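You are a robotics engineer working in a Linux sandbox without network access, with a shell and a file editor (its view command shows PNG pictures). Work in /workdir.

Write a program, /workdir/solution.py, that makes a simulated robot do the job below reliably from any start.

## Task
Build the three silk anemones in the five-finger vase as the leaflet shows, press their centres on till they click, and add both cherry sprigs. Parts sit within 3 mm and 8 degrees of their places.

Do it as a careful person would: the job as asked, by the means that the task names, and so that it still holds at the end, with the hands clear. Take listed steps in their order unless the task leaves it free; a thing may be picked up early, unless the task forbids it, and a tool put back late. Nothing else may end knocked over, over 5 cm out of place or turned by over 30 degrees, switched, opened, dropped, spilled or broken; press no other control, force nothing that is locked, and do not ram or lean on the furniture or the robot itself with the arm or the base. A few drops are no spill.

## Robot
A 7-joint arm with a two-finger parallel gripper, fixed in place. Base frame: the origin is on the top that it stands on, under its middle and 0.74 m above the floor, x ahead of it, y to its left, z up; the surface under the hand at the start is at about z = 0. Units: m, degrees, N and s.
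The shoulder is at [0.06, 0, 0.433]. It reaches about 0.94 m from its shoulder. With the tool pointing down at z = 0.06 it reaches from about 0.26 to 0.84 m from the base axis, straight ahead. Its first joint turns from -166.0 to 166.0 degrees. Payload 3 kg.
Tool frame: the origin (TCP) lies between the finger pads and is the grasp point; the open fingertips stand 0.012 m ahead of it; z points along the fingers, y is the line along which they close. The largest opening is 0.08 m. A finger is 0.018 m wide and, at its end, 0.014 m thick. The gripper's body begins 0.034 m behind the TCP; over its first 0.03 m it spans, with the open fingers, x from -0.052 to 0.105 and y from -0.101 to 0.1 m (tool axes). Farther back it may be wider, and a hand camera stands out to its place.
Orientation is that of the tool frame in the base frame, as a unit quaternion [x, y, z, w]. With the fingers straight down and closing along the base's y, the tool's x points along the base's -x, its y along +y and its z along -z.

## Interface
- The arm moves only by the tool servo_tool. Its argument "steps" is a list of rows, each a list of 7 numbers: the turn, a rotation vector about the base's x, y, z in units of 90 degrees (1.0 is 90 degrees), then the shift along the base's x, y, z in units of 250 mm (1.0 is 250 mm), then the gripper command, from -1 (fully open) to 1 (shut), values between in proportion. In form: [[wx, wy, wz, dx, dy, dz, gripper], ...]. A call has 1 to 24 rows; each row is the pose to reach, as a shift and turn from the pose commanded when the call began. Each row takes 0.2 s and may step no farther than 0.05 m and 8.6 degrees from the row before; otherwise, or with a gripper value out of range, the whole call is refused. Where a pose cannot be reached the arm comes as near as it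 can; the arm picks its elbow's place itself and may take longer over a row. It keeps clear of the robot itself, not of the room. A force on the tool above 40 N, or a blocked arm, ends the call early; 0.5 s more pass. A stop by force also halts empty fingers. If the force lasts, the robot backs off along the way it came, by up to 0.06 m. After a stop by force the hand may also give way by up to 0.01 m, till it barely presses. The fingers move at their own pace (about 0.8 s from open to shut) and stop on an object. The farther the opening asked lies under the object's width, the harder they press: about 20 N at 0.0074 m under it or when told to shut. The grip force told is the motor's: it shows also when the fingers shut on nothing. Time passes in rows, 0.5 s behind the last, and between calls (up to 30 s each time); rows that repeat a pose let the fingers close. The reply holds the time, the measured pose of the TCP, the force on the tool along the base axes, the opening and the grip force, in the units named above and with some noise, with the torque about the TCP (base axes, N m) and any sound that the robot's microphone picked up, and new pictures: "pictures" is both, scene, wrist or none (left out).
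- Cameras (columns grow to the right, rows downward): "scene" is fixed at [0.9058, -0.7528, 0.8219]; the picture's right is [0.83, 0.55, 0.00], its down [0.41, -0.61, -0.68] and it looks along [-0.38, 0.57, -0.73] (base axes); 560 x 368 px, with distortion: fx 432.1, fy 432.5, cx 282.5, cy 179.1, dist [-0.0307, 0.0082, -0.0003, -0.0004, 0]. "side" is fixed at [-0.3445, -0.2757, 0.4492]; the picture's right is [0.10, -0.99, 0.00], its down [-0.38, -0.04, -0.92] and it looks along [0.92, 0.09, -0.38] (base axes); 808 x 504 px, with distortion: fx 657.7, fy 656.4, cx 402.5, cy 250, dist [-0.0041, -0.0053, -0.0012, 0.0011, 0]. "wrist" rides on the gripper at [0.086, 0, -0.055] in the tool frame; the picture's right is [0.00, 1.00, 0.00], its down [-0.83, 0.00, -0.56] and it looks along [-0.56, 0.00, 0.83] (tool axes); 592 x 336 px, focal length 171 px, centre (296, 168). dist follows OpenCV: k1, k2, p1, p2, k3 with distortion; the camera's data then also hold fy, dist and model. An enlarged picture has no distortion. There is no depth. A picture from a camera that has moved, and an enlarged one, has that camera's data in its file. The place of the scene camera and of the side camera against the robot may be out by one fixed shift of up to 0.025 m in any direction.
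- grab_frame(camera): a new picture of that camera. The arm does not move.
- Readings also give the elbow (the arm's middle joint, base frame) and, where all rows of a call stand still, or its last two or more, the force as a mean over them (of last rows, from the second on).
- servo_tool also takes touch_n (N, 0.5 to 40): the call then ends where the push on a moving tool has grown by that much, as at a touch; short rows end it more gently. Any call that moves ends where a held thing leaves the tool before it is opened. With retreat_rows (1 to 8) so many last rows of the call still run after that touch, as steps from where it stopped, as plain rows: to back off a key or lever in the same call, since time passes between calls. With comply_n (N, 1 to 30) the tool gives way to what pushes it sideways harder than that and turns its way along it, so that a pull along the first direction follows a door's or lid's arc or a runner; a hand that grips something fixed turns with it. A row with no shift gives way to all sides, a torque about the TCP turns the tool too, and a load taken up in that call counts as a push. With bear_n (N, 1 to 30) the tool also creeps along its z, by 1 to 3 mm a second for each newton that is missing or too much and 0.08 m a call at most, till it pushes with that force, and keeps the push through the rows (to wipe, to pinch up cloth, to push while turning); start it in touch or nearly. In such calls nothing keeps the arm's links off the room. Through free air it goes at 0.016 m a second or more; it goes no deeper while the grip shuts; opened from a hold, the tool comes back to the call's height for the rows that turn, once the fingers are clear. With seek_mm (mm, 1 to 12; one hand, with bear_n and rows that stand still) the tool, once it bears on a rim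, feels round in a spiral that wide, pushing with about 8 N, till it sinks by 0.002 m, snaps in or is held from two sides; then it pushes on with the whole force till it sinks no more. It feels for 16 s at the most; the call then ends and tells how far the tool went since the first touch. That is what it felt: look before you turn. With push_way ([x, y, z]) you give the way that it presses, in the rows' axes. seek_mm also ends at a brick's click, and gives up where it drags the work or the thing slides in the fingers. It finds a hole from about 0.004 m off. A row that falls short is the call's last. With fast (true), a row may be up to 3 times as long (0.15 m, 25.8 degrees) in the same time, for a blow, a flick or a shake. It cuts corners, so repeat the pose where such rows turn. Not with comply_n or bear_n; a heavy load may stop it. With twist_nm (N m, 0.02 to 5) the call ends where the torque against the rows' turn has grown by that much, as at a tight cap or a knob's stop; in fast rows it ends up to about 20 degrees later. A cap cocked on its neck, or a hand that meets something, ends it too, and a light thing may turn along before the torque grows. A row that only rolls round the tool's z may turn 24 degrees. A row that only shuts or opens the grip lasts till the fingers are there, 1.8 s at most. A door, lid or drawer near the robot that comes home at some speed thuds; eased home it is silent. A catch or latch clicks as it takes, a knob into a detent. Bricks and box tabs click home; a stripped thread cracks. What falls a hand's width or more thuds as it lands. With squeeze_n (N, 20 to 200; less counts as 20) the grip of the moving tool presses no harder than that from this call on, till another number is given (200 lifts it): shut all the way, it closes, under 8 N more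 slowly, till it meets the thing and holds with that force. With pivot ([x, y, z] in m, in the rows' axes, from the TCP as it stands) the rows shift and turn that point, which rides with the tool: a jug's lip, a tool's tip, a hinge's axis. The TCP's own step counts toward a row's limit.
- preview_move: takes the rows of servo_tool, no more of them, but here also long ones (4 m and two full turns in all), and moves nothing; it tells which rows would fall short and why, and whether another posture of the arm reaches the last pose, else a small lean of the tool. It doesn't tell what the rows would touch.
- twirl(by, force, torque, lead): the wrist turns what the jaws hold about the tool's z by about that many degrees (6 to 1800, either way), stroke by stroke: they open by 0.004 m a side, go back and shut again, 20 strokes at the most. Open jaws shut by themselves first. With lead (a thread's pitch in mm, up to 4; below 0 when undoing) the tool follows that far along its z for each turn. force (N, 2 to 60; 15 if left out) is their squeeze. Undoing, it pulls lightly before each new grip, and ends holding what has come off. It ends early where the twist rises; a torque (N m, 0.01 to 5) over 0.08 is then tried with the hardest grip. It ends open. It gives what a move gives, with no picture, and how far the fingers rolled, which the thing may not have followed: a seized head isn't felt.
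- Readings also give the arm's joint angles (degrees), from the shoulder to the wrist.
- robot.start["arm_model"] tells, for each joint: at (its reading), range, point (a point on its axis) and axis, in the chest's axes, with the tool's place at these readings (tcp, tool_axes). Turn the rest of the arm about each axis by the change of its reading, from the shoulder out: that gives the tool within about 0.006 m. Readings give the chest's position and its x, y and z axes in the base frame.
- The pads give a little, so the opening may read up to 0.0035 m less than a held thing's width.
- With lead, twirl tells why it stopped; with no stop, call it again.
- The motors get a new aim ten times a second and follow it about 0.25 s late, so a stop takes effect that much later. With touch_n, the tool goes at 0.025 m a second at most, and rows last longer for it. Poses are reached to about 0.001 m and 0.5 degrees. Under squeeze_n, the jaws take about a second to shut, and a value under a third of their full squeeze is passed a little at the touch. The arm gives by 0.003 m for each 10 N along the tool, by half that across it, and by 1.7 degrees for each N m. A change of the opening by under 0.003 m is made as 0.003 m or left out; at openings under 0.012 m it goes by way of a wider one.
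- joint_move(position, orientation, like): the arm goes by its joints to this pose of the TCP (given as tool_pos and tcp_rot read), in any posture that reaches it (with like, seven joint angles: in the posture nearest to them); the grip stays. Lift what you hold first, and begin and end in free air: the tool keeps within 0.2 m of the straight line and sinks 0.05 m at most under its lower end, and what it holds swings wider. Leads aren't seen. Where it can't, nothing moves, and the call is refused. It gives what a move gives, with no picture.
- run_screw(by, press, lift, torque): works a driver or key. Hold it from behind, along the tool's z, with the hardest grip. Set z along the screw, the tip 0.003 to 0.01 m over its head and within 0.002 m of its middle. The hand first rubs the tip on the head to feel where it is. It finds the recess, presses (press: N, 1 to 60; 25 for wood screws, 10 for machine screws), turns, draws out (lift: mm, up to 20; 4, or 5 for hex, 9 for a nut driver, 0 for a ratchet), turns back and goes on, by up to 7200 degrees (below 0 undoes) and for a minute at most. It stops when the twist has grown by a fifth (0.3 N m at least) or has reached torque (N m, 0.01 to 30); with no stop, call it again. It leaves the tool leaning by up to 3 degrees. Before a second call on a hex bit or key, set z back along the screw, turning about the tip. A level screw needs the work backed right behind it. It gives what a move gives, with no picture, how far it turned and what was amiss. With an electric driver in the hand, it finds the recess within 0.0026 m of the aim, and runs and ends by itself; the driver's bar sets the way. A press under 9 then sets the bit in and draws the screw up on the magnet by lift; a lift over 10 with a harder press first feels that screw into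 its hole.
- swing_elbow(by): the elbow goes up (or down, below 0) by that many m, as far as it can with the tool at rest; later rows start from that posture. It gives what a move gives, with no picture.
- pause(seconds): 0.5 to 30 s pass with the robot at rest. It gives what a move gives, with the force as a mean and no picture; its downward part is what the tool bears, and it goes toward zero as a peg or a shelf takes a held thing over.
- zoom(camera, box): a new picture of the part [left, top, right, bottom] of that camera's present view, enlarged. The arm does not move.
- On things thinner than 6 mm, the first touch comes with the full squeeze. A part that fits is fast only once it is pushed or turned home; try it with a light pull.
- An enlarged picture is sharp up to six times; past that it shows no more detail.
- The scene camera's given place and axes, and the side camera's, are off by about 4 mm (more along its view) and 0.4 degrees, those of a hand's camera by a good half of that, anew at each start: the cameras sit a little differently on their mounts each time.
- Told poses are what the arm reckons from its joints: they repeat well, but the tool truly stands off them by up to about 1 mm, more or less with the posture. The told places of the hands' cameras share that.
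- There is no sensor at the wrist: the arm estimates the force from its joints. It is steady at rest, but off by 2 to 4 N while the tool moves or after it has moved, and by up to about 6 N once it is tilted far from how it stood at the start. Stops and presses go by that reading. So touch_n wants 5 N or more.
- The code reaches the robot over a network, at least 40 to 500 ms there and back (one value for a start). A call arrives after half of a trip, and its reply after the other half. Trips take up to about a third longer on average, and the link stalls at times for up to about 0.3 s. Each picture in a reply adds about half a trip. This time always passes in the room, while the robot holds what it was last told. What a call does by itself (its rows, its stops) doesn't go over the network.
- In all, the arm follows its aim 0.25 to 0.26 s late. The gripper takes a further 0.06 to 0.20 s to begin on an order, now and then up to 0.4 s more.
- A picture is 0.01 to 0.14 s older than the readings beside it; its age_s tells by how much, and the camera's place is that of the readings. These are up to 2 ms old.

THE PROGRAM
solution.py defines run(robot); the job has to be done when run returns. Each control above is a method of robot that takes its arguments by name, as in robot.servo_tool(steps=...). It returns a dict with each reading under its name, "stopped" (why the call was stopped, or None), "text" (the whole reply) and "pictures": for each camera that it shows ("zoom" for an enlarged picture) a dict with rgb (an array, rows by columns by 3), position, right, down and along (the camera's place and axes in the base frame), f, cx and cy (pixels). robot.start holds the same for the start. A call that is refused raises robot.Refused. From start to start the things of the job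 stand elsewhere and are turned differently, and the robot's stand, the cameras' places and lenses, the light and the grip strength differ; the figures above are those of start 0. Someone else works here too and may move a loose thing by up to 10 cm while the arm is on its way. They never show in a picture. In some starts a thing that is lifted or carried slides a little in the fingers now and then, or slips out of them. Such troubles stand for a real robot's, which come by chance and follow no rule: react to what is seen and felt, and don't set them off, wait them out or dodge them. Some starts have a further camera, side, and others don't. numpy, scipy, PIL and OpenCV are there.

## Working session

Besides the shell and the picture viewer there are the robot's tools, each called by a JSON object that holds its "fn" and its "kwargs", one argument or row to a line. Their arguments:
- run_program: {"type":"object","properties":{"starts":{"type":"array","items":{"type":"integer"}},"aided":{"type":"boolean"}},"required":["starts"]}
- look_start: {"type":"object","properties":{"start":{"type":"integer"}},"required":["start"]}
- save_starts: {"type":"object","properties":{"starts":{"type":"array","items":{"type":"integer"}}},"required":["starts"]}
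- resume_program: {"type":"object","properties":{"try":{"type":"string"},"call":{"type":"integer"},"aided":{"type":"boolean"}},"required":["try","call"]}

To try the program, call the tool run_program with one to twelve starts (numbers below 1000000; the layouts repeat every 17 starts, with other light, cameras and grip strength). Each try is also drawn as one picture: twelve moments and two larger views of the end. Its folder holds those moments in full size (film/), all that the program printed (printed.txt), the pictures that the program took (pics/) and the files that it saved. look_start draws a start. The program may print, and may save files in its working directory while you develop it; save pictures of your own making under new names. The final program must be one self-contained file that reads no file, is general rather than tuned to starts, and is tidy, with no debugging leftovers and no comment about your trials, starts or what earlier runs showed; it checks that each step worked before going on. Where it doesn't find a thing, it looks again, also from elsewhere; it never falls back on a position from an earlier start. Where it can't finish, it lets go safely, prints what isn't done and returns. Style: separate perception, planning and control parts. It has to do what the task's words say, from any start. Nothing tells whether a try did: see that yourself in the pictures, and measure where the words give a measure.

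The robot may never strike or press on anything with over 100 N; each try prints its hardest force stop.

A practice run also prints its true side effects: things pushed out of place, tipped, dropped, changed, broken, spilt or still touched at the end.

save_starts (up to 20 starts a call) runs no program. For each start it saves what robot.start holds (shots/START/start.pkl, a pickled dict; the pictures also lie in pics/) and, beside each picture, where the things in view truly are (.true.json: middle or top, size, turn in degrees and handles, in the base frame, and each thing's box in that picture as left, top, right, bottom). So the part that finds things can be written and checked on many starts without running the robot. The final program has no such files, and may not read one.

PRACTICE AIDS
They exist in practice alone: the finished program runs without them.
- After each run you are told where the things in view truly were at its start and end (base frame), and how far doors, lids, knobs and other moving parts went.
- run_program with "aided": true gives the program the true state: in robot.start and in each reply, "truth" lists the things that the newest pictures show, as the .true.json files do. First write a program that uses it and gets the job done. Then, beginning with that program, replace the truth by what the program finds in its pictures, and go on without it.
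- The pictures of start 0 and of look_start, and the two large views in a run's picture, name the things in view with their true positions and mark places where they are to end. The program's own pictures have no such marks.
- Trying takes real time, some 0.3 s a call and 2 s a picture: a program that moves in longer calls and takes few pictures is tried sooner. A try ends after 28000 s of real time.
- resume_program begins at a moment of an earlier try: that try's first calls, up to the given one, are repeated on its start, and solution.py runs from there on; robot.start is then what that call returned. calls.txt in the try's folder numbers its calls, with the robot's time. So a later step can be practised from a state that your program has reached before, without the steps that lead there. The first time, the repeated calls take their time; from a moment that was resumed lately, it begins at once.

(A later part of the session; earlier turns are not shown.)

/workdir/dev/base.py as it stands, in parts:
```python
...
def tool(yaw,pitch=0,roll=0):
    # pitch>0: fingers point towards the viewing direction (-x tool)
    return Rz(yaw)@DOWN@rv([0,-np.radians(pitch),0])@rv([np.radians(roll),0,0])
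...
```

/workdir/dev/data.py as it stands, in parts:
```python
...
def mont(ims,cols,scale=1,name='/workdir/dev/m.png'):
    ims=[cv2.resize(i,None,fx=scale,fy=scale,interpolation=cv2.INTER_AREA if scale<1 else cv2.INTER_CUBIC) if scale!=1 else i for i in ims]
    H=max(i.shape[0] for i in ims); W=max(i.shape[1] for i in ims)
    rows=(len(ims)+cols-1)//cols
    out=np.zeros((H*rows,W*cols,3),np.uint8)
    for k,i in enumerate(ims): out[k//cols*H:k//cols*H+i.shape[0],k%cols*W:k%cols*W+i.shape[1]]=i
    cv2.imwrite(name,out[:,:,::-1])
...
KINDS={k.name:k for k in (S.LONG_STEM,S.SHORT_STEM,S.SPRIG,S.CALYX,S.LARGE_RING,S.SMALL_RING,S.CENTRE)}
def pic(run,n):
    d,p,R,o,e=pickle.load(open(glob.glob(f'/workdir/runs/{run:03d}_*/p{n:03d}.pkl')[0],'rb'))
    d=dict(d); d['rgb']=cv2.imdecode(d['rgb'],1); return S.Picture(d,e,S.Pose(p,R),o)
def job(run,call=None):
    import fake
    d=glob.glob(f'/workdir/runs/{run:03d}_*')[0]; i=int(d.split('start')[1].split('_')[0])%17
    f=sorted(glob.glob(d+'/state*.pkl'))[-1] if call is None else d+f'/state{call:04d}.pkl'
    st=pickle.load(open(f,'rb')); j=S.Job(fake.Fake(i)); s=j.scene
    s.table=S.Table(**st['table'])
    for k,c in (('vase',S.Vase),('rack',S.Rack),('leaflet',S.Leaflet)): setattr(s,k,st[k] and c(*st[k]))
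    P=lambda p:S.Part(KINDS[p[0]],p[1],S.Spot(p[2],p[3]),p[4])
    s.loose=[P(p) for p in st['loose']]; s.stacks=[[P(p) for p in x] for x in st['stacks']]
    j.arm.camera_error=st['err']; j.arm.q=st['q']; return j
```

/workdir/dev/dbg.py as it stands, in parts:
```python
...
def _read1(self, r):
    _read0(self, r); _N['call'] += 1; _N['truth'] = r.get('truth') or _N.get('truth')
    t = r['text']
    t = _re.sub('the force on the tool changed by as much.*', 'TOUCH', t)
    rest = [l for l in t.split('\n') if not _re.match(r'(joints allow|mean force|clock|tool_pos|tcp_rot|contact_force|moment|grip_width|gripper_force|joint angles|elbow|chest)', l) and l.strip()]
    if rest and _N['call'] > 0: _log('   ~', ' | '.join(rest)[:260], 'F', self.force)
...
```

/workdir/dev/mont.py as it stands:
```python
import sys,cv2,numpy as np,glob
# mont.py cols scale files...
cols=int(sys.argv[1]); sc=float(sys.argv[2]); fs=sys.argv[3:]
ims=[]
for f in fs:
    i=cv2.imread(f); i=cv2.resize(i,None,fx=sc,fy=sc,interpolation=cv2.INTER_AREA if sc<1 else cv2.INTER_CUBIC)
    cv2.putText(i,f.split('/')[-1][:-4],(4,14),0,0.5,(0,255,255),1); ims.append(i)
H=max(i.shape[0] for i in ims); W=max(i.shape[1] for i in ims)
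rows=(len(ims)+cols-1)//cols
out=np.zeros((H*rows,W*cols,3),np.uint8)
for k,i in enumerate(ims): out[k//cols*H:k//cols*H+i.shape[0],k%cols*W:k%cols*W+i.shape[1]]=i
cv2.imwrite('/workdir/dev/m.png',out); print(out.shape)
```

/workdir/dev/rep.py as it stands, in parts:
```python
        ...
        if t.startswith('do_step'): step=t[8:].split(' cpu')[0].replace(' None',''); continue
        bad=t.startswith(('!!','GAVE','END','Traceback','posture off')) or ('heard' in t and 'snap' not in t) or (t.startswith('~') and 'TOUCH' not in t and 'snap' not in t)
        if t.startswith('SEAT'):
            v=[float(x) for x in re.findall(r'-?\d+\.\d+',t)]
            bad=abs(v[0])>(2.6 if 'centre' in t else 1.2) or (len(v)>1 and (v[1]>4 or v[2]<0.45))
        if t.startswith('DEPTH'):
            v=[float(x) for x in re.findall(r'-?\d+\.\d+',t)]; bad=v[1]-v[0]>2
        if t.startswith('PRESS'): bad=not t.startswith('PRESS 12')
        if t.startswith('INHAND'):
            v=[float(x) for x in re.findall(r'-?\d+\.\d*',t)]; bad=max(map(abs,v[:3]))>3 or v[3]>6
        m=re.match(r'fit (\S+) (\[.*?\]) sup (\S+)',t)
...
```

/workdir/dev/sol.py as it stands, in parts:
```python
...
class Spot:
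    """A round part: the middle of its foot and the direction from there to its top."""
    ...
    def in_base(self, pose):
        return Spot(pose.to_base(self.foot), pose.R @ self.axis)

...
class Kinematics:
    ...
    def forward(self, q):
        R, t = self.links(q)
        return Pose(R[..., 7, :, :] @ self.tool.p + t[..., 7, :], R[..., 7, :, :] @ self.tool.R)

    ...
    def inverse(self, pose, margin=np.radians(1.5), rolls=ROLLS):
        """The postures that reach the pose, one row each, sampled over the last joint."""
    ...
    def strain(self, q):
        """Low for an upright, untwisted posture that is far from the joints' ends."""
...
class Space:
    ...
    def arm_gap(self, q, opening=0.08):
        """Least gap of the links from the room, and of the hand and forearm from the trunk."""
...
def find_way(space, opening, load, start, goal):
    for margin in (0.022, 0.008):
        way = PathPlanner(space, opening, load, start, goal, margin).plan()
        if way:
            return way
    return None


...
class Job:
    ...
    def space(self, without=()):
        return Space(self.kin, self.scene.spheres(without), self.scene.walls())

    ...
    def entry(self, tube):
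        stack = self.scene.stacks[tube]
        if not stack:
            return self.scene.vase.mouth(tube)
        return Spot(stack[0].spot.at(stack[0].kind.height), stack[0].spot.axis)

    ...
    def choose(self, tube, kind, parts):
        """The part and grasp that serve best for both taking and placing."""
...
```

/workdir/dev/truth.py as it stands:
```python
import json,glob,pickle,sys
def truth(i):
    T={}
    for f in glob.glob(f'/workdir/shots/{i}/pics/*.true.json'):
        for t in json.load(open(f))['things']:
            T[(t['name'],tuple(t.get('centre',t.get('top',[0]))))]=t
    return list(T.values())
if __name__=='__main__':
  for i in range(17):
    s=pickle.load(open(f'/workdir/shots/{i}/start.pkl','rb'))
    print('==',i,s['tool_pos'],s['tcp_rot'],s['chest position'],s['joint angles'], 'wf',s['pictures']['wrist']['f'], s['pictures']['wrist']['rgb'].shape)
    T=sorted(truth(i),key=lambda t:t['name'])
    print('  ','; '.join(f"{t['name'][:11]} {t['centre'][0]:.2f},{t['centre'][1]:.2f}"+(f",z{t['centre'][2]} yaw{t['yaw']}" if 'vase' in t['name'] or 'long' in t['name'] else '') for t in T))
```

```bash
cd /workdir; python3 dev/rep.py 15
```

```text
015_start3 <run_path>.Trouble: the red small ring doesn't sit well in the fingers
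  [47] 2 long stem: SEAT long stem -1.29 0.5 0.87
  [72] 0 short stem: INHAND [-7.44  7.23  5.92] 8.4 0.82
  [75] 0 short stem: SEAT short stem -1.57 0.6 0.85
  [97] 4 short stem: INHAND [-9.21 -6.4   5.37] 8.7 0.78
  [100] 4 short stem: SEAT short stem -1.54 1.0 0.89
  [247] 2 large ring white: SEAT white large ring 2.06 3.3 0.72
  [256] 0 small ring red: !! pick Missing the red small ring isn't where it was
  [270] 0 small ring red: !! pick Missing the red small ring isn't where it was
  [290] 0 small ring red: !! measure_held Trouble the red small ring doesn't sit well in the fingers
  [290] 0 small ring red: Traceback (most recent call last):
  low: pin<m_entry[63]0.46 part<m[67]0.34 part<m[71]0.35 part<m[75]0.44
015_start4 
  [42] 2 long stem: INHAND [-1.41  9.15  1.58] 4.4 0.77
  [45] 2 long stem: SEAT long stem -2.71 0.7 0.87
  [64] 0 short stem: INHAND [9.16 6.3  5.66] 8.9 0.69
  [67] 0 short stem: SEAT short stem -2.09 1.0 0.9
  [87] 4 short stem: INHAND [8.17 1.64 1.36] 5.7 0.77
  [90] 4 short stem: SEAT short stem -2.51 1.0 0.86
  [142] 4 calyx: SEAT calyx -1.4 4.7 0.62
  [211] 4 large ring blue: !! insert VaseMoved the vase isn't where it was
  [224] 4 large ring blue: posture off [25. 33. -1. 99. -3. 94. 20.] [  7. -14.   0.  12.  -5.  -6.  -8.]
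  [225] 4 large ring blue: ~ stopped: the held thing left the tool; the commanded pose is now the measured one F [0.4 1.8 1.8]
  [225] 4 large ring blue: !! check_hold Missing the blue large ring isn't where it was
  [241] 4 large ring blue: !! take Trouble no way to take the large ring
  [241] 4 large ring blue: !! take Trouble no way to take the large ring
  [241] 4 large ring blue: GAVE UP 4 large ring
  [366] 2 centre: PRESS 16 0.25
  [368] 2 centre: SEAT pressed -1.76
  [393] 1 sprig: SEAT sprig -2.71 0.3 0.53
  [397] 3 sprig: !! pick Missing the sprig isn't where it was
  [414] 3 sprig: !! take Trouble no sprig is to be seen
  [426] 3 sprig: !! take Trouble no sprig is to be seen
  [438] 3 sprig: !! take Trouble no sprig is to be seen
  [438] 3 sprig: GAVE UP 3 sprig
  [439] 3 sprig: END {3, 4}
  low: pin<m_entry[51]0.51 pin<m_entry[57]0.02 part<place[109]0.53 part<m[110]0.00
015_start5 
  [46] 2 long stem: INHAND [-4.3  -1.27 -0.23] 1.5 0.84
  [49] 2 long stem: SEAT long stem -1.53 0.5 0.91
  [54] 0 short stem: ~ stops so far: 1 | stopped: the arm was blocked (arm near the robot's body); the commanded pose is now the measured one F [-0.2  
  [54] 0 short stem: !! travel Trouble the arm was stopped on its way
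  [55] 0 short stem: ~ stops so far: 1 F [-0.1  0.7 -0.6]
  [56] 0 short stem: ~ stops so far: 2 | stopped: the arm was blocked (arm near the robot's body); the commanded pose is now the measured one F [-0.3  
  [56] 0 short stem: !! travel Trouble the arm was stopped on its way
  [57] 0 short stem: ~ stops so far: 2 F [-0.2  1.1  0.1]
  [58] 0 short stem: ~ stops so far: 3 | stopped: the arm was blocked (arm near the robot's body); the commanded pose is now the measured one F [ 0.   
  [58] 0 short stem: !! travel Trouble the arm was stopped on its way
  [59] 0 short stem: ~ stops so far: 3 F [-0.1  1.5 -1.4]
  [60] 0 short stem: ~ stops so far: 4 | stopped: the arm was blocked (arm near the robot's body); the commanded pose is now the measured one F [-0.5  
  [60] 0 short stem: !! travel Trouble the arm was stopped on its way
  [60] 0 short stem: GAVE UP 0 short stem
  [61] 4 short stem: ~ stops so far: 4 F [-0.5  1.8 -1.4]
  [62] 4 short stem: ~ stops so far: 5 | stopped: the arm was blocked (arm near the robot's body); the commanded pose is now the measured one F [-0.1  
  [62] 4 short stem: !! travel Trouble the arm was stopped on its way
  [63] 4 short stem: ~ stops so far: 5 F [-0.1  1.5 -0.6]
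  [64] 4 short stem: ~ stops so far: 6 | stopped: the arm was blocked (arm near the robot's body); the commanded pose is now the measured one F [-0.5  
  [64] 4 short stem: !! travel Trouble the arm was stopped on its way
  [65] 4 short stem: ~ stops so far: 6 F [-0.5  1.5 -0.6]
  [66] 4 short stem: ~ stops so far: 7 | stopped: the arm was blocked (arm near the robot's body); the commanded pose is now the measured one F [ 1.   
  [66] 4 short stem: !! travel Trouble the arm was stopped on its way
  [67] 4 short stem: ~ stops so far: 7 F [ 0.9  0.4 -1.2]
  [68] 4 short stem: ~ stops so far: 8 | stopped: the arm was blocked (arm near the robot's body); the commanded pose is now the measured one F [-0.2  
  [68] 4 short stem: !! travel Trouble the arm was stopped on its way
  [68] 4 short stem: GAVE UP 4 short stem
  [69] 2 calyx: ~ stops so far: 8 F [-0.3  0.8 -0.7]
  [70] 2 calyx: ~ stops so far: 8 F [-0.3  0.7 -1.1]
  [71] 2 calyx: ~ stops so far: 8 F [ 0.1  1.3 -0.4]
  [73] 2 calyx: ~ stops so far: 8 F [ 0.5  1.1 -1. ]
  [74] 2 calyx: ~ stops so far: 8 F [-0.4  1.5 -0.4]
  [76] 2 calyx: ~ stops so far: 8 F [-0.4  1.4 -0.3]
  [77] 2 calyx: ~ stops so far: 8 F [-0.8  2.1 -2. ]
  [78] 2 calyx: ~ stops so far: 8 F [-1.5  1.8 -1.3]
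  [79] 2 calyx: ~ stops so far: 8 F [-0.6  2.2 -2.1]
  [80] 2 calyx: ~ stops so far: 8 F [-0.8  2.2 -2.2]
  [81] 2 calyx: ~ stops so far: 8 F [ 0.1  1.4 -0.8]
  [82] 2 calyx: ~ stops so far: 8 F [ 0.2  1.6 -1.2]
  [83] 2 calyx: ~ stops so far: 8 F [ 0.2  1.3 -0.8]
  [86] 2 calyx: ~ stops so far: 8 F [ 0.1  1.9 -0.4]
  [87] 2 calyx: ~ stops so far: 8 F [-0.9  1.3 -0.7]
  [88] 2 calyx: ~ stops so far: 8 F [-0.6  2.5 -1.4]
  [89] 2 calyx: ~ stops so far: 8 F [-0.6  1.  -1.3]
  [90] 2 calyx: ~ stops so far: 8 F [ 0.   0.7 -1.2]
  [92] 2 calyx: ~ stops so far: 8 F [ 0.   0.6 -1.1]
  [93] 2 calyx: ~ stops so far: 8 F [-0.9  1.9 -1.8]
  [95] 2 large ring white: ~ stops so far: 8 F [-1.   2.  -1.6]
  [96] 2 large ring white: ~ stops so far: 8 F [-1.8  2.7 -1.5]
  [97] 2 large ring white: ~ stops so far: 8 F [-0.5  2.1 -1.2]
  [99] 2 large ring white: ~ stops so far: 8 F [-0.8  1.9  0.3]
  [100] 2 large ring white: ~ stops so far: 8 F [-1.   1.7 -1.2]
  [102] 2 large ring white: ~ stops so far: 8 F [-1.   1.8 -1.3]
  [103] 2 large ring white: ~ stops so far: 8 F [-1.2  1.8 -1.2]
  [104] 2 large ring white: ~ stops so far: 8 F [ 0.1  1.  -1.1]
  [105] 2 large ring white: ~ stops so far: 8 F [ 0.   1.1 -0.3]
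  [106] 2 large ring white: ~ stops so far: 8 F [-0.3 -0.1 -1. ]
  [109] 2 large ring white: ~ stops so far: 8 F [-0.9  1.9 -0.6]
  [110] 2 large ring white: ~ stops so far: 8 F [-1.2  2.3 -1.3]
  [111] 2 large ring white: ~ stops so far: 8 F [-1.  -0.5  0. ]
  [113] 2 large ring white: ~ stops so far: 8 F [-1.  -0.3  0. ]
  [114] 2 large ring white: ~ stops so far: 8 F [ 0.6  0.5 -1.8]
  [116] 2 small ring white: ~ stops so far: 8 F [ 0.8  0.4 -1.5]
  [117] 2 small ring white: ~ stops so far: 8 F [ 0.1  1.5 -1.2]
  [118] 2 small ring white: ~ stops so far: 8 F [-0.5  2.  -0.4]
  [119] 2 small ring white: ~ stops so far: 8 F [-0.4  1.4  0.7]
  [121] 2 small ring white: ~ stops so far: 8 F [-0.4  0.5 -0.5]
  [122] 2 small ring white: ~ stops so far: 8 F [ 0.   1.7 -0.7]
  [124] 2 small ring white: ~ stops so far: 8 F [-0.1  1.7 -0.2]
  [125] 2 small ring white: ~ stops so far: 8 F [-0.2  1.8 -0.6]
  [126] 2 small ring white: ~ stops so far: 8 F [ 0.2  2.9 -0.9]
  [127] 2 small ring white: ~ stops so far: 8 F [ 0.8  1.7 -0.5]
  [128] 2 small ring white: ~ stops so far: 8 F [ 0.6  1.7 -0.5]
  [129] 2 small ring white: ~ stops so far: 8 F [-1.5  1.5 -0.8]
  [130] 2 small ring white: ~ stops so far: 8 F [-0.9  1.5 -0.1]
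  [131] 2 small ring white: ~ stops so far: 8 F [-0.3  0.8 -1. ]
  [132] 2 small ring white: ~ stops so far: 8 F [ 0.3  2.  -1. ]
  [135] 2 small ring white: ~ stops so far: 8 F [0.8 0.9 0.3]
  [136] 2 small ring white: ~ stops so far: 8 F [-0.8  0.5 -0.2]
  [138] 2 small ring white: ~ stops so far: 8 F [-0.5  1.4 -0.5]
  [139] 2 small ring white: ~ stops so far: 8 F [-0.2  0.5 -0.4]
  [141] 2 centre: ~ stops so far: 8 F [-0.2  0.5 -0.4]
  [142] 2 centre: ~ stops so far: 8 F [0.5 2.6 0. ]
  [143] 2 centre: ~ stops so far: 8 F [-0.8  2.4 -0.5]
  [145] 2 centre: ~ stops so far: 8 F [-1.1  2.1 -1.4]
  [146] 2 centre: ~ stops so far: 8 F [ 0.   1.7 -0.8]
  [148] 2 centre: ~ stops so far: 8 F [-0.2  1.7 -0.9]
  [149] 2 centre: ~ stops so far: 8 F [-0.2  1.7 -0.8]
  [150] 2 centre: ~ stops so far: 8 F [-0.8  2.1 -1.1]
  [151] 2 centre: ~ stops so far: 8 F [ 0.6  1.8 -1.2]
  [152] 2 centre: ~ stops so far: 8 F [-1.   0.3 -0.7]
  [153] 2 centre: ~ stops so far: 8 F [-0.9  2.4  0. ]
  [156] 2 centre: ~ stops so far: 8 F [-0.5  2.3 -0.8]
  [157] 2 centre: ~ stops so far: 8 F [-0.7  2.3 -0.7]
  [158] 2 centre: ~ stops so far: 8 F [-0.3  2.1  1.1]
  [159] 2 centre: ~ stops so far: 8 F [-0.7  0.7 -0.5]
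  [160] 2 centre: ~ stops so far: 8 F [ 0.2  1.6 -0.7]
  [162] 2 centre: ~ stops so far: 8 F [ 0.2  1.4 -0.5]
  [163] 2 centre: ~ stops so far: 8 F [-0.9  2.2 -1.4]
  [165] 2 centre: ~ stops so far: 8 F [-0.8  2.1 -1.5]
  [166] 2 centre: ~ stops so far: 8 F [ 0.2  1.7 -0.5]
  [167] 2 centre: ~ stops so far: 8 F [ 0.2  1.9 -1.1]
  [168] 2 centre: ~ stops so far: 8 F [-0.1  2.6 -1.1]
  [169] 2 centre: ~ stops so far: 8 F [ 0.2  1.5 -1.2]
  [171] 2 centre: PRESS 16 0.87
  [172] 2 centre: ~ stops so far: 8 F [ 0.3  2.2 -1. ]
  [174] 1 sprig: ~ stops so far: 8 F [ 0.1  2.3 -0.9]
  [175] 1 sprig: ~ stops so far: 8 F [ 0.2  2.3 -2. ]
  [176] 1 sprig: ~ stops so far: 8 F [-1.   0.9 -0.6]
  [178] 1 sprig: ~ stops so far: 8 F [-0.5  1.7 -0.5]
  [179] 1 sprig: ~ stops so far: 8 F [ 0.1  0.8 -1.6]
  [181] 1 sprig: ~ stops so far: 8 F [-1.1  1.7 -1.1]
  [182] 1 sprig: ~ stops so far: 8 F [-1.1  1.6 -1.1]
  [183] 1 sprig: ~ stops so far: 8 F [-1.6  2.7 -0.9]
  [184] 1 sprig: ~ stops so far: 8 F [-1.5  3.  -0.9]
  [185] 1 sprig: ~ stops so far: 8 F [-1.5  2.8 -1. ]
  [186] 1 sprig: ~ stops so far: 8 F [-0.2  1.7 -2. ]
  [187] 1 sprig: ~ stops so far: 8 F [-1.   2.8 -1.7]
  [188] 1 sprig: ~ stops so far: 8 F [-0.6  1.8 -1. ]
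  [190] 1 sprig: ~ stops so far: 8 F [-0.9  1.9 -1.4]
  [193] 1 sprig: ~ stops so far: 8 F [-0.5  0.9  0. ]
  [194] 1 sprig: ~ stops so far: 8 F [ 0.8  1.7 -0.4]
  [195] 1 sprig: ~ stops so far: 8 F [-0.1  1.4 -1.4]
  [196] 1 sprig: ~ stops so far: 8 F [-0.1  1.1 -1.3]
  [198] 1 sprig: DEPTH sprig 1 15.2 28.3
  [199] 1 sprig: INHAND [-2.64  1.61  5.18] 2.1 0.77
  [200] 1 sprig: ~ stops so far: 8 F [ 0.1  0.7 -1.1]
  [201] 1 sprig: ~ stops so far: 8 F [-0.1  2.2  0. ]
  [202] 1 sprig: SEAT sprig -3.34 0.4 0.7
  [203] 3 sprig: ~ stops so far: 8 F [-0.1  2.2  0.2]
  [204] 3 sprig: ~ stops so far: 8 F [-0.1  2.6 -1. ]
  [205] 3 sprig: ~ stops so far: 8 F [-0.4  1.4 -1.8]
  [206] 3 sprig: !! pick Missing the sprig isn't where it was
  [207] 3 sprig: ~ stops so far: 8 F [-0.4  2.4 -1.6]
  [209] 3 sprig: ~ stops so far: 8 F [ 0.5  1.8 -0.8]
  [210] 3 sprig: ~ stops so far: 8 F [ 0.1  1.3 -2.1]
  [212] 3 sprig: ~ stops so far: 8 F [-0.4  1.4 -0.7]
  [214] 3 sprig: ~ stops so far: 8 F [-0.3  0.6  0.6]
  [216] 3 sprig: ~ stops so far: 8 F [-0.1  0.8  0.2]
  [218] 3 sprig: ~ stops so far: 8 F [ 0.9  1.6 -1.3]
  [220] 3 sprig: ~ stops so far: 8 F [-0.3  1.2 -1.4]
  [222] 3 sprig: ~ stops so far: 8 F [-0.4  1.4 -0.3]
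  [223] 3 sprig: !! take Trouble no sprig is to be seen
  [224] 3 sprig: ~ stops so far: 8 F [ 0.2  1.3 -1.2]
  [226] 3 sprig: ~ stops so far: 8 F [ 0.2  1.6 -1.5]
  [228] 3 sprig: ~ stops so far: 8 F [ 0.9  0.8 -0.9]
  [230] 3 sprig: ~ stops so far: 8 F [ 0.8  1.1 -1.8]
  [232] 3 sprig: ~ stops so far: 8 F [ 1.   1.3 -1.2]
  [234] 3 sprig: ~ stops so far: 8 F [ 0.6  1.4 -1.2]
  [235] 3 sprig: !! take Trouble no sprig is to be seen
  [236] 3 sprig: ~ stops so far: 8 F [ 0.3  0.6 -0.8]
  [238] 3 sprig: ~ stops so far: 8 F [-0.3  1.2 -1.1]
  [240] 3 sprig: ~ stops so far: 8 F [ 0.7  1.1 -0.7]
  [242] 3 sprig: ~ stops so far: 8 F [ 0.1  1.  -1.5]
  [244] 3 sprig: ~ stops so far: 8 F [ 0.9  0.7 -0.5]
  [246] 3 sprig: ~ stops so far: 8 F [-0.6  1.7 -2.4]
  [247] 3 sprig: !! take Trouble no sprig is to be seen
  [247] 3 sprig: GAVE UP 3 sprig
  [248] 3 sprig: ~ stops so far: 8 F [-0.3  0.  -1. ]
  [248] 3 sprig: END {0, 3, 4}
  low: pin<m_entry[27]0.48 part<m[50]0.00
015_start6 <run_path>.Trouble: no way to put the centre in place
  [50] 2 long stem: SEAT long stem -1.54 0.2 0.86
  [92] 4 short stem: INHAND [ 0.22  6.44 -0.37] 4.5 0.77
  [326] 0 centre: PRESS 16 0.63
  [331] 4 centre: !! pick Missing the centre isn't where it was
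  [347] 4 centre: !! bring Trouble no way to put the centre in place
  [347] 4 centre: Traceback (most recent call last):
  low: part<m[91]0.03
```

```bash
cd /workdir; sed -i "s/r'(joints allow|mean force|/r'(stops so far|joints allow|mean force|/" dev/dbg.py; sed -i "s/(t.startswith('~') and 'TOUCH' not in t/(t.startswith('~') and not t.startswith('~ stops so far') and 'TOUCH' not in t/; s/bad=max(map(abs,v\[:3\]))>3 or v\[3\]>6/bad=(max(map(abs,v[:3]))>3 or v[3]>6) and not re.search('stem|sprig',step)/; s/bad=abs(v\[0\])>(2.6 if 'centre' in t else 1.2)/bad=abs(v[0])>(2.6 if 'centre' in t else 3.5 if re.search('stem|sprig',t) else 1.2)/; s/bad=not t.startswith('PRESS 12')/bad=not t.startswith(('PRESS 12','PRESS 16'))/" dev/rep.py; tail -32 runs/015_start6/log.txt | grep '^\[' | cut -c1-220 | tail -14; cd dev; R=../runs/015_start; python3 mont.py 3 0.8 ${R}3/f067.png ${R}3/f075.png ${R}4/f057.png ${R}4/f110.png ${R}5/f050.png ${R}6/f091.png ${R}4/f056.png ${R}4/f109.png $(ls ${R}6/f[0-9]*.png | tail -1)
```

```text
[341]   fit fit_part<measure [95] sup 0.69 vis 1.00 [ 0.    0.16 -0.13] [0. 0. 0.]
[347] pick -> w 15.6 held [-3.26  0.15 22.08] [ 0.17 -0.   -0.99]
[347] !! bring Trouble no way to put the centre in place
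[347] Traceback (most recent call last):
(807, 1422, 3)
```

View /workdir/dev/m.png

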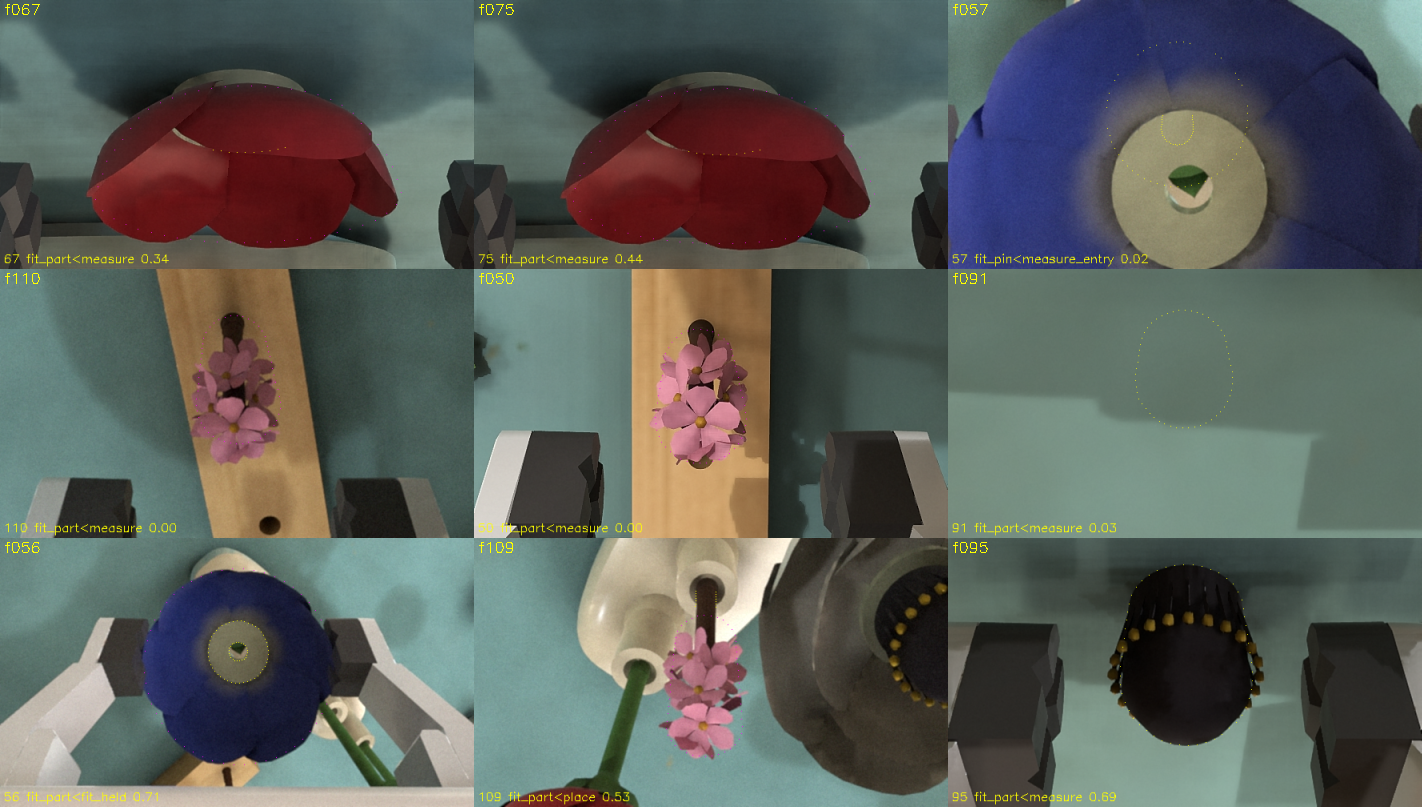

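```bash
cd /workdir; grep -E '^\[(4[6-9]|5[0-4])\]' runs/015_start5/log.txt | cut -c1-260; echo;  grep -E '^\[(19[5-9]|2[0-4][0-9])\]' runs/015_start4/log.txt | cut -c1-330 | head -24; cat > dev/a.py <<'E'
from data import *
np.set_printoptions(precision=3,suppress=True,linewidth=200)
import os
fs=sorted(glob.glob('/workdir/runs/015_start5/state*.pkl')); print([f[-8:-4] for f in fs[:4]])
j=job('015_start5',49); s=j.scene
parts=[p for p in s.loose if p.kind is S.SHORT_STEM]
part,plan=j.choose(0,S.SHORT_STEM,parts)
w=S.find_way(j.space(),0.024,None,j.arm.q,plan.q); 
for q in [j.arm.q]+w: print(np.degrees(q).round(), j.kin.forward(q).p, j.space().arm_gap(q[None],0.024))
q=job('015_start5',60).arm.q; print(np.degrees(q).round(1), j.kin.forward(q).p,j.kin.forward(q).R, j.space().arm_gap(q[None],0.024))
E
python3 - <<'E'
s=open('/workdir/dev/data.py').read()
s=s.replace("glob.glob(f'/workdir/runs/{run:03d}_*/p{n:03d}.pkl')[0]","rundir(run)+f'/p{n:03d}.pkl'").replace("d=glob.glob(f'/workdir/runs/{run:03d}_*')[0];","d=rundir(run);")
s=s.replace("def pic(run,n):","def rundir(run): return '/workdir/runs/'+run if isinstance(run,str) else glob.glob(f'/workdir/runs/{run:03d}_*')[0]\ndef pic(run,n):")
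open('/workdir/dev/data.py','w').write(s)
E
cd dev; python3 a.py
```

```text
[46]   fit fit_part<fit_held [16] sup 0.84 vis 0.52 [-0.72  0.25  0.4 ] [-0.09 -1.46  0.  ]
[46] INHAND [-4.3  -1.27 -0.23] 1.5 0.84
[49]   fit fit_part<place [17] sup 0.91 vis 1.00 [-0.08  0.19 -1.53] [ 0.06 -0.45  0.  ]
[49] SEAT long stem -1.53 0.5 0.91
[49] do_step 0 short stem None cpu 8
[49] pick short stem [218.36 104.76   6.  ] pitch 0 cost 2.82 q [  57.    9.  -41.  167. -135.   -9.  -68.]
[54]    ~ stops so far: 1 | stopped: the arm was blocked (arm near the robot's body); the commanded pose is now the measured one F [-0.2  0.7 -0.6]
[54] !! travel Trouble the arm was stopped on its way
[54] pick short stem [218.36 104.76   6.  ] pitch 0 cost 2.47 q [  57.    9.  -41.  167. -135.   -9.  -68.]

[197]   fit fit_part<measure [54] sup 0.92 vis 1.00 [-0.26 -1.36  0.01] [0. 0. 0.]
[200]   fit fit_part<measure [55] sup 0.86 vis 1.00 [ 0.47  0.14 -0.03] [0. 0. 0.]
[206] pick -> w 56.9 held [-12.8   -0.64  15.39] [ 0.64  0.   -0.77]
[210]   fit fit_part<fit_held [56] sup 0.71 vis 1.00 [-0.23  1.53 -0.57] [-1.97 -0.17  0.  ]
[210] measure_held -> w 56.9 held [-13.08   1.42  14.79] [ 0.65 -0.03 -0.76] q [  15.   19.   -0.  151.  -27.  -20. -191.]
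[211]   fit fit_pin<measure_entry [57] sup 0.02 vis 1.23 [ 0.21  0.19 -0.  ] [-0.08  0.1   0.  ]
[211] !! insert VaseMoved the vase isn't where it was
[224] look_again -> sprig [411.  13.]; sprig [323.  13.]; red small ring [795.  70.]; centre [390. -98.]; white small ring [ 634. -187.]; blue small ring [864.  20.]; white large ring [741. -73.]; centre [275. -80.]; centre [ 130. -183.]
[224]    posture off [25. 33. -1. 99. -3. 94. 20.] [  7. -14.   0.  12.  -5.  -6.  -8.]
[225]    ~ stopped: the held thing left the tool; the commanded pose is now the measured one F [0.4 1.8 1.8]
[225] !! check_hold Missing the blue large ring isn't where it was
[225] search [0.48 0.22 0.  ]
[229] search -> sprig [411.  13.]; sprig [323.  13.]; red small ring [795.  70.]; centre [390. -98.]; white small ring [ 634. -187.]; blue small ring [864.  20.]; white large ring [741. -73.]; centre [275. -80.]; centre [ 130. -183.]
[241] look_again -> sprig [411.  13.]; sprig [323.  13.]; red small ring [796.  70.]; centre [390. -98.]; white small ring [ 634. -186.]; blue small ring [864.  20.]; white large ring [741. -71.]; centre [274. -80.]; centre [ 129. -183.]; blue large ring [522. 179.]
[241] !! take Trouble no way to take the large ring
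[241] !! take Trouble no way to take the large ring
[241] GAVE UP 4 large ring
[241] do_step 2 large ring white cpu 33
[241] pick white large ring [740.76 -71.5    0.  ] pitch 0 cost 0.14 q [ -6.  57.   0.  88.   0.  35. -36.]
[245]   fit fit_part<measure [72] sup 0.71 vis 1.00 [-0.79 -0.5  -0.04] [0. 0. 0.]
[248]   fit fit_part<measure [73] sup 0.73 vis 1.00 [-0.08  0.11 -0.08] [0. 0. 0.]
['0024', '0049', '0060', '0068']
[  34.   34.    3.   97.    3.   58. -156.] [0.572 0.391 0.238] [0.05]
[  35.   26.    2.  105.   -1.   49. -152.] [0.572 0.391 0.288] [0.05]
[ 64.  18. -32. 130. -79.  13. -94.] [0.543 0.326 0.267] [0.05]
[  92.   10.  -66.  155. -156.  -23.  -36.] [0.26  0.132 0.207] [0.05]
[  57.    9.  -41.  167. -135.   -9.  -68.] [0.218 0.105 0.157] [0.025]
[  66.2   10.1  -50.4  166.8 -130.4  -10.4  -72.9] [0.223 0.108 0.16 ] [[ 0.766  0.643 -0.002]
 [ 0.643 -0.766  0.002]
 [-0.    -0.003 -1.   ]] [0.011]
```

```bash
cd /workdir/dev; grep -E '^(21[0-9]|22[0-9]) ' ../runs/015_start4/calls.txt | tr '\n' ';'; cat > a.py <<'E'
from data import *
np.set_printoptions(precision=3,suppress=True,linewidth=200)
ims=[]
for n in (58,60,62,63,64,65):
    p=pic('015_start4',n); print(n,p.tool.p,p.opening); ims.append(p.rgb)
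mont(ims,3,0.8)
E
python3 a.py
```

```text
210 282.9 s zoom;211 283.5 s zoom;212 286.2 s joint_move;213 288.7 s joint_move;214 288.8 s zoom;215 290.2 s joint_move;216 290.3 s zoom;217 291.9 s joint_move;218 292.0 s zoom;219 293.7 s joint_move;220 293.8 s zoom;221 295.5 s joint_move;222 295.6 s zoom;223 297.2 s joint_move;224 297.3 s zoom;225 300.5 s joint_move;226 301.8 s joint_move;227 301.9 s zoom;228 304.0 s joint_move;229 304.1 s zoom;58 [0.502 0.255 0.448] 0.0569
60 [0.659 0.03  0.432] 0.0569
62 [0.358 0.026 0.432] 0.0569
63 [0.297 0.257 0.4  ] 0.0569
64 [0.469 0.223 0.235] 0.0
65 [0.479 0.212 0.236] 0.0
```

View /workdir/dev/m.png

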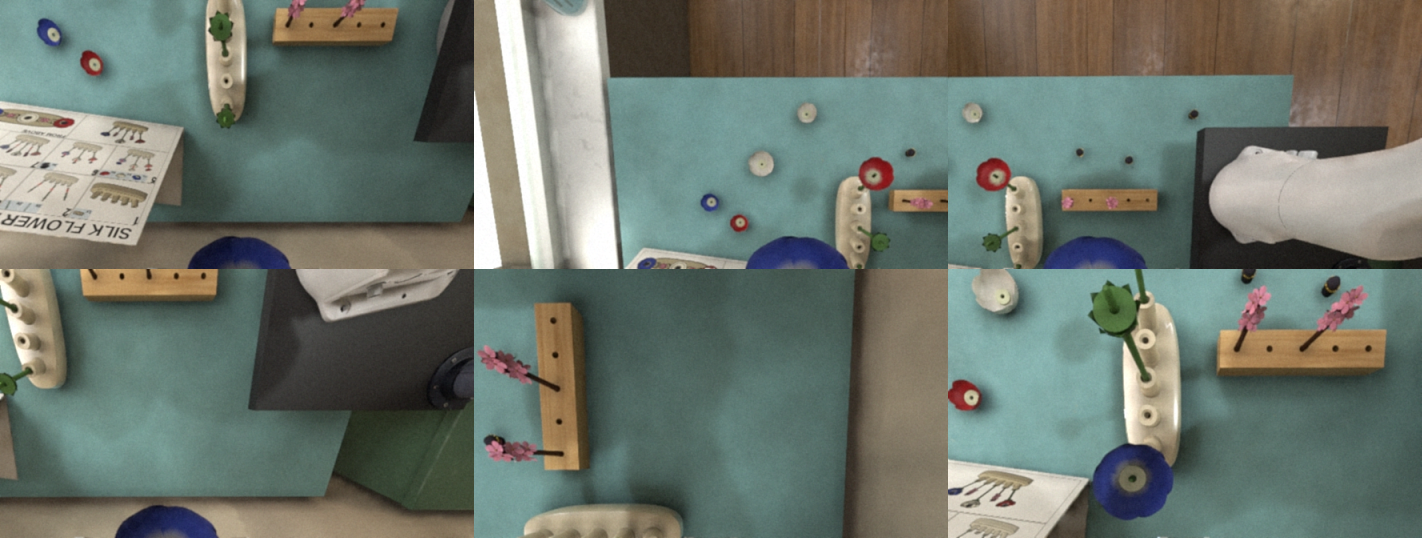

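```bash
cd /workdir/dev; cat > a.py <<'E'
from data import *
np.set_printoptions(precision=3,suppress=True,linewidth=200)
j=job('015_start4',241); k=j.kin
p=pic('015_start4',63); Q=k.inverse(p.tool); q0=Q[k.strain(Q).argmin()]; print(np.degrees(q0).round())
q1=np.radians([25,33,-1,99,-3,94,20.]); held=S.Spot(np.array([-13.08,1.42,14.79])/1e3,np.array([0.65,-0.03,-0.76]))
for s in np.linspace(0,1,11):
    q=q0+s*(q1-q0); P=k.forward(q); h=held.in_base(P); print(np.degrees(q).round(),P.p,h.foot,h.axis)
P=k.forward(np.radians([32,19,-1,111,-8,88,12.])); print(P.p,held.in_base(P)); print(j.entry(4), j.scene.vase)
E
python3 a.py
```

```text
[ 50. -28.   1. 150.  -7.  67. -36.]
[ 50. -28.   1. 150.  -7.  67. -36.] [0.297 0.257 0.4  ] [0.295 0.266 0.382] [ 0.031 -0.481  0.877]
[ 47. -22.   1. 145.  -7.  70. -30.] [0.32  0.259 0.396] [0.319 0.268 0.379] [-0.016 -0.441  0.898]
[ 45. -16.   1. 140.  -7.  73. -25.] [0.344 0.26  0.39 ] [0.344 0.268 0.372] [-0.058 -0.389  0.92 ]
[ 42. -10.   1. 135.  -6.  75. -19.] [0.368 0.259 0.381] [0.369 0.266 0.363] [-0.092 -0.327  0.941]
[ 40.  -3.   0. 130.  -6.  78. -14.] [0.392 0.256 0.37 ] [0.394 0.261 0.351] [-0.116 -0.255  0.961]
[ 37.   3.   0. 124.  -5.  81.  -8.] [0.416 0.251 0.356] [0.418 0.255 0.337] [-0.128 -0.175  0.977]
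[ 35.   9.  -0. 119.  -5.  83.  -2.] [0.439 0.243 0.339] [0.442 0.246 0.32 ] [-0.129 -0.089  0.988]
[ 32.  15.  -0. 114.  -4.  86.   3.] [0.462 0.233 0.32 ] [0.464 0.234 0.301] [-0.116 -0.     0.994]
[ 30.  21.  -1. 109.  -4.  89.   9.] [0.482 0.221 0.299] [0.484 0.22  0.279] [-0.09   0.091  0.992]
[ 27.  27.  -1. 104.  -3.  91.  14.] [0.5   0.207 0.276] [0.501 0.204 0.256] [-0.052  0.181  0.983]
[25. 33. -1. 99. -3. 94. 20.] [0.516 0.19  0.251] [0.516 0.186 0.232] [-0.002  0.268  0.964]
[0.479 0.218 0.306] Spot(foot=array([0.482, 0.216, 0.286]), axis=array([-0.154,  0.156,  0.976]))
Spot(foot=array([0.521, 0.178, 0.162]), axis=array([-0.005,  0.268,  0.963])) Vase(middle=array([0.523, 0.069, 0.   ]), yaw=np.float64(1.5910515334568407))
```

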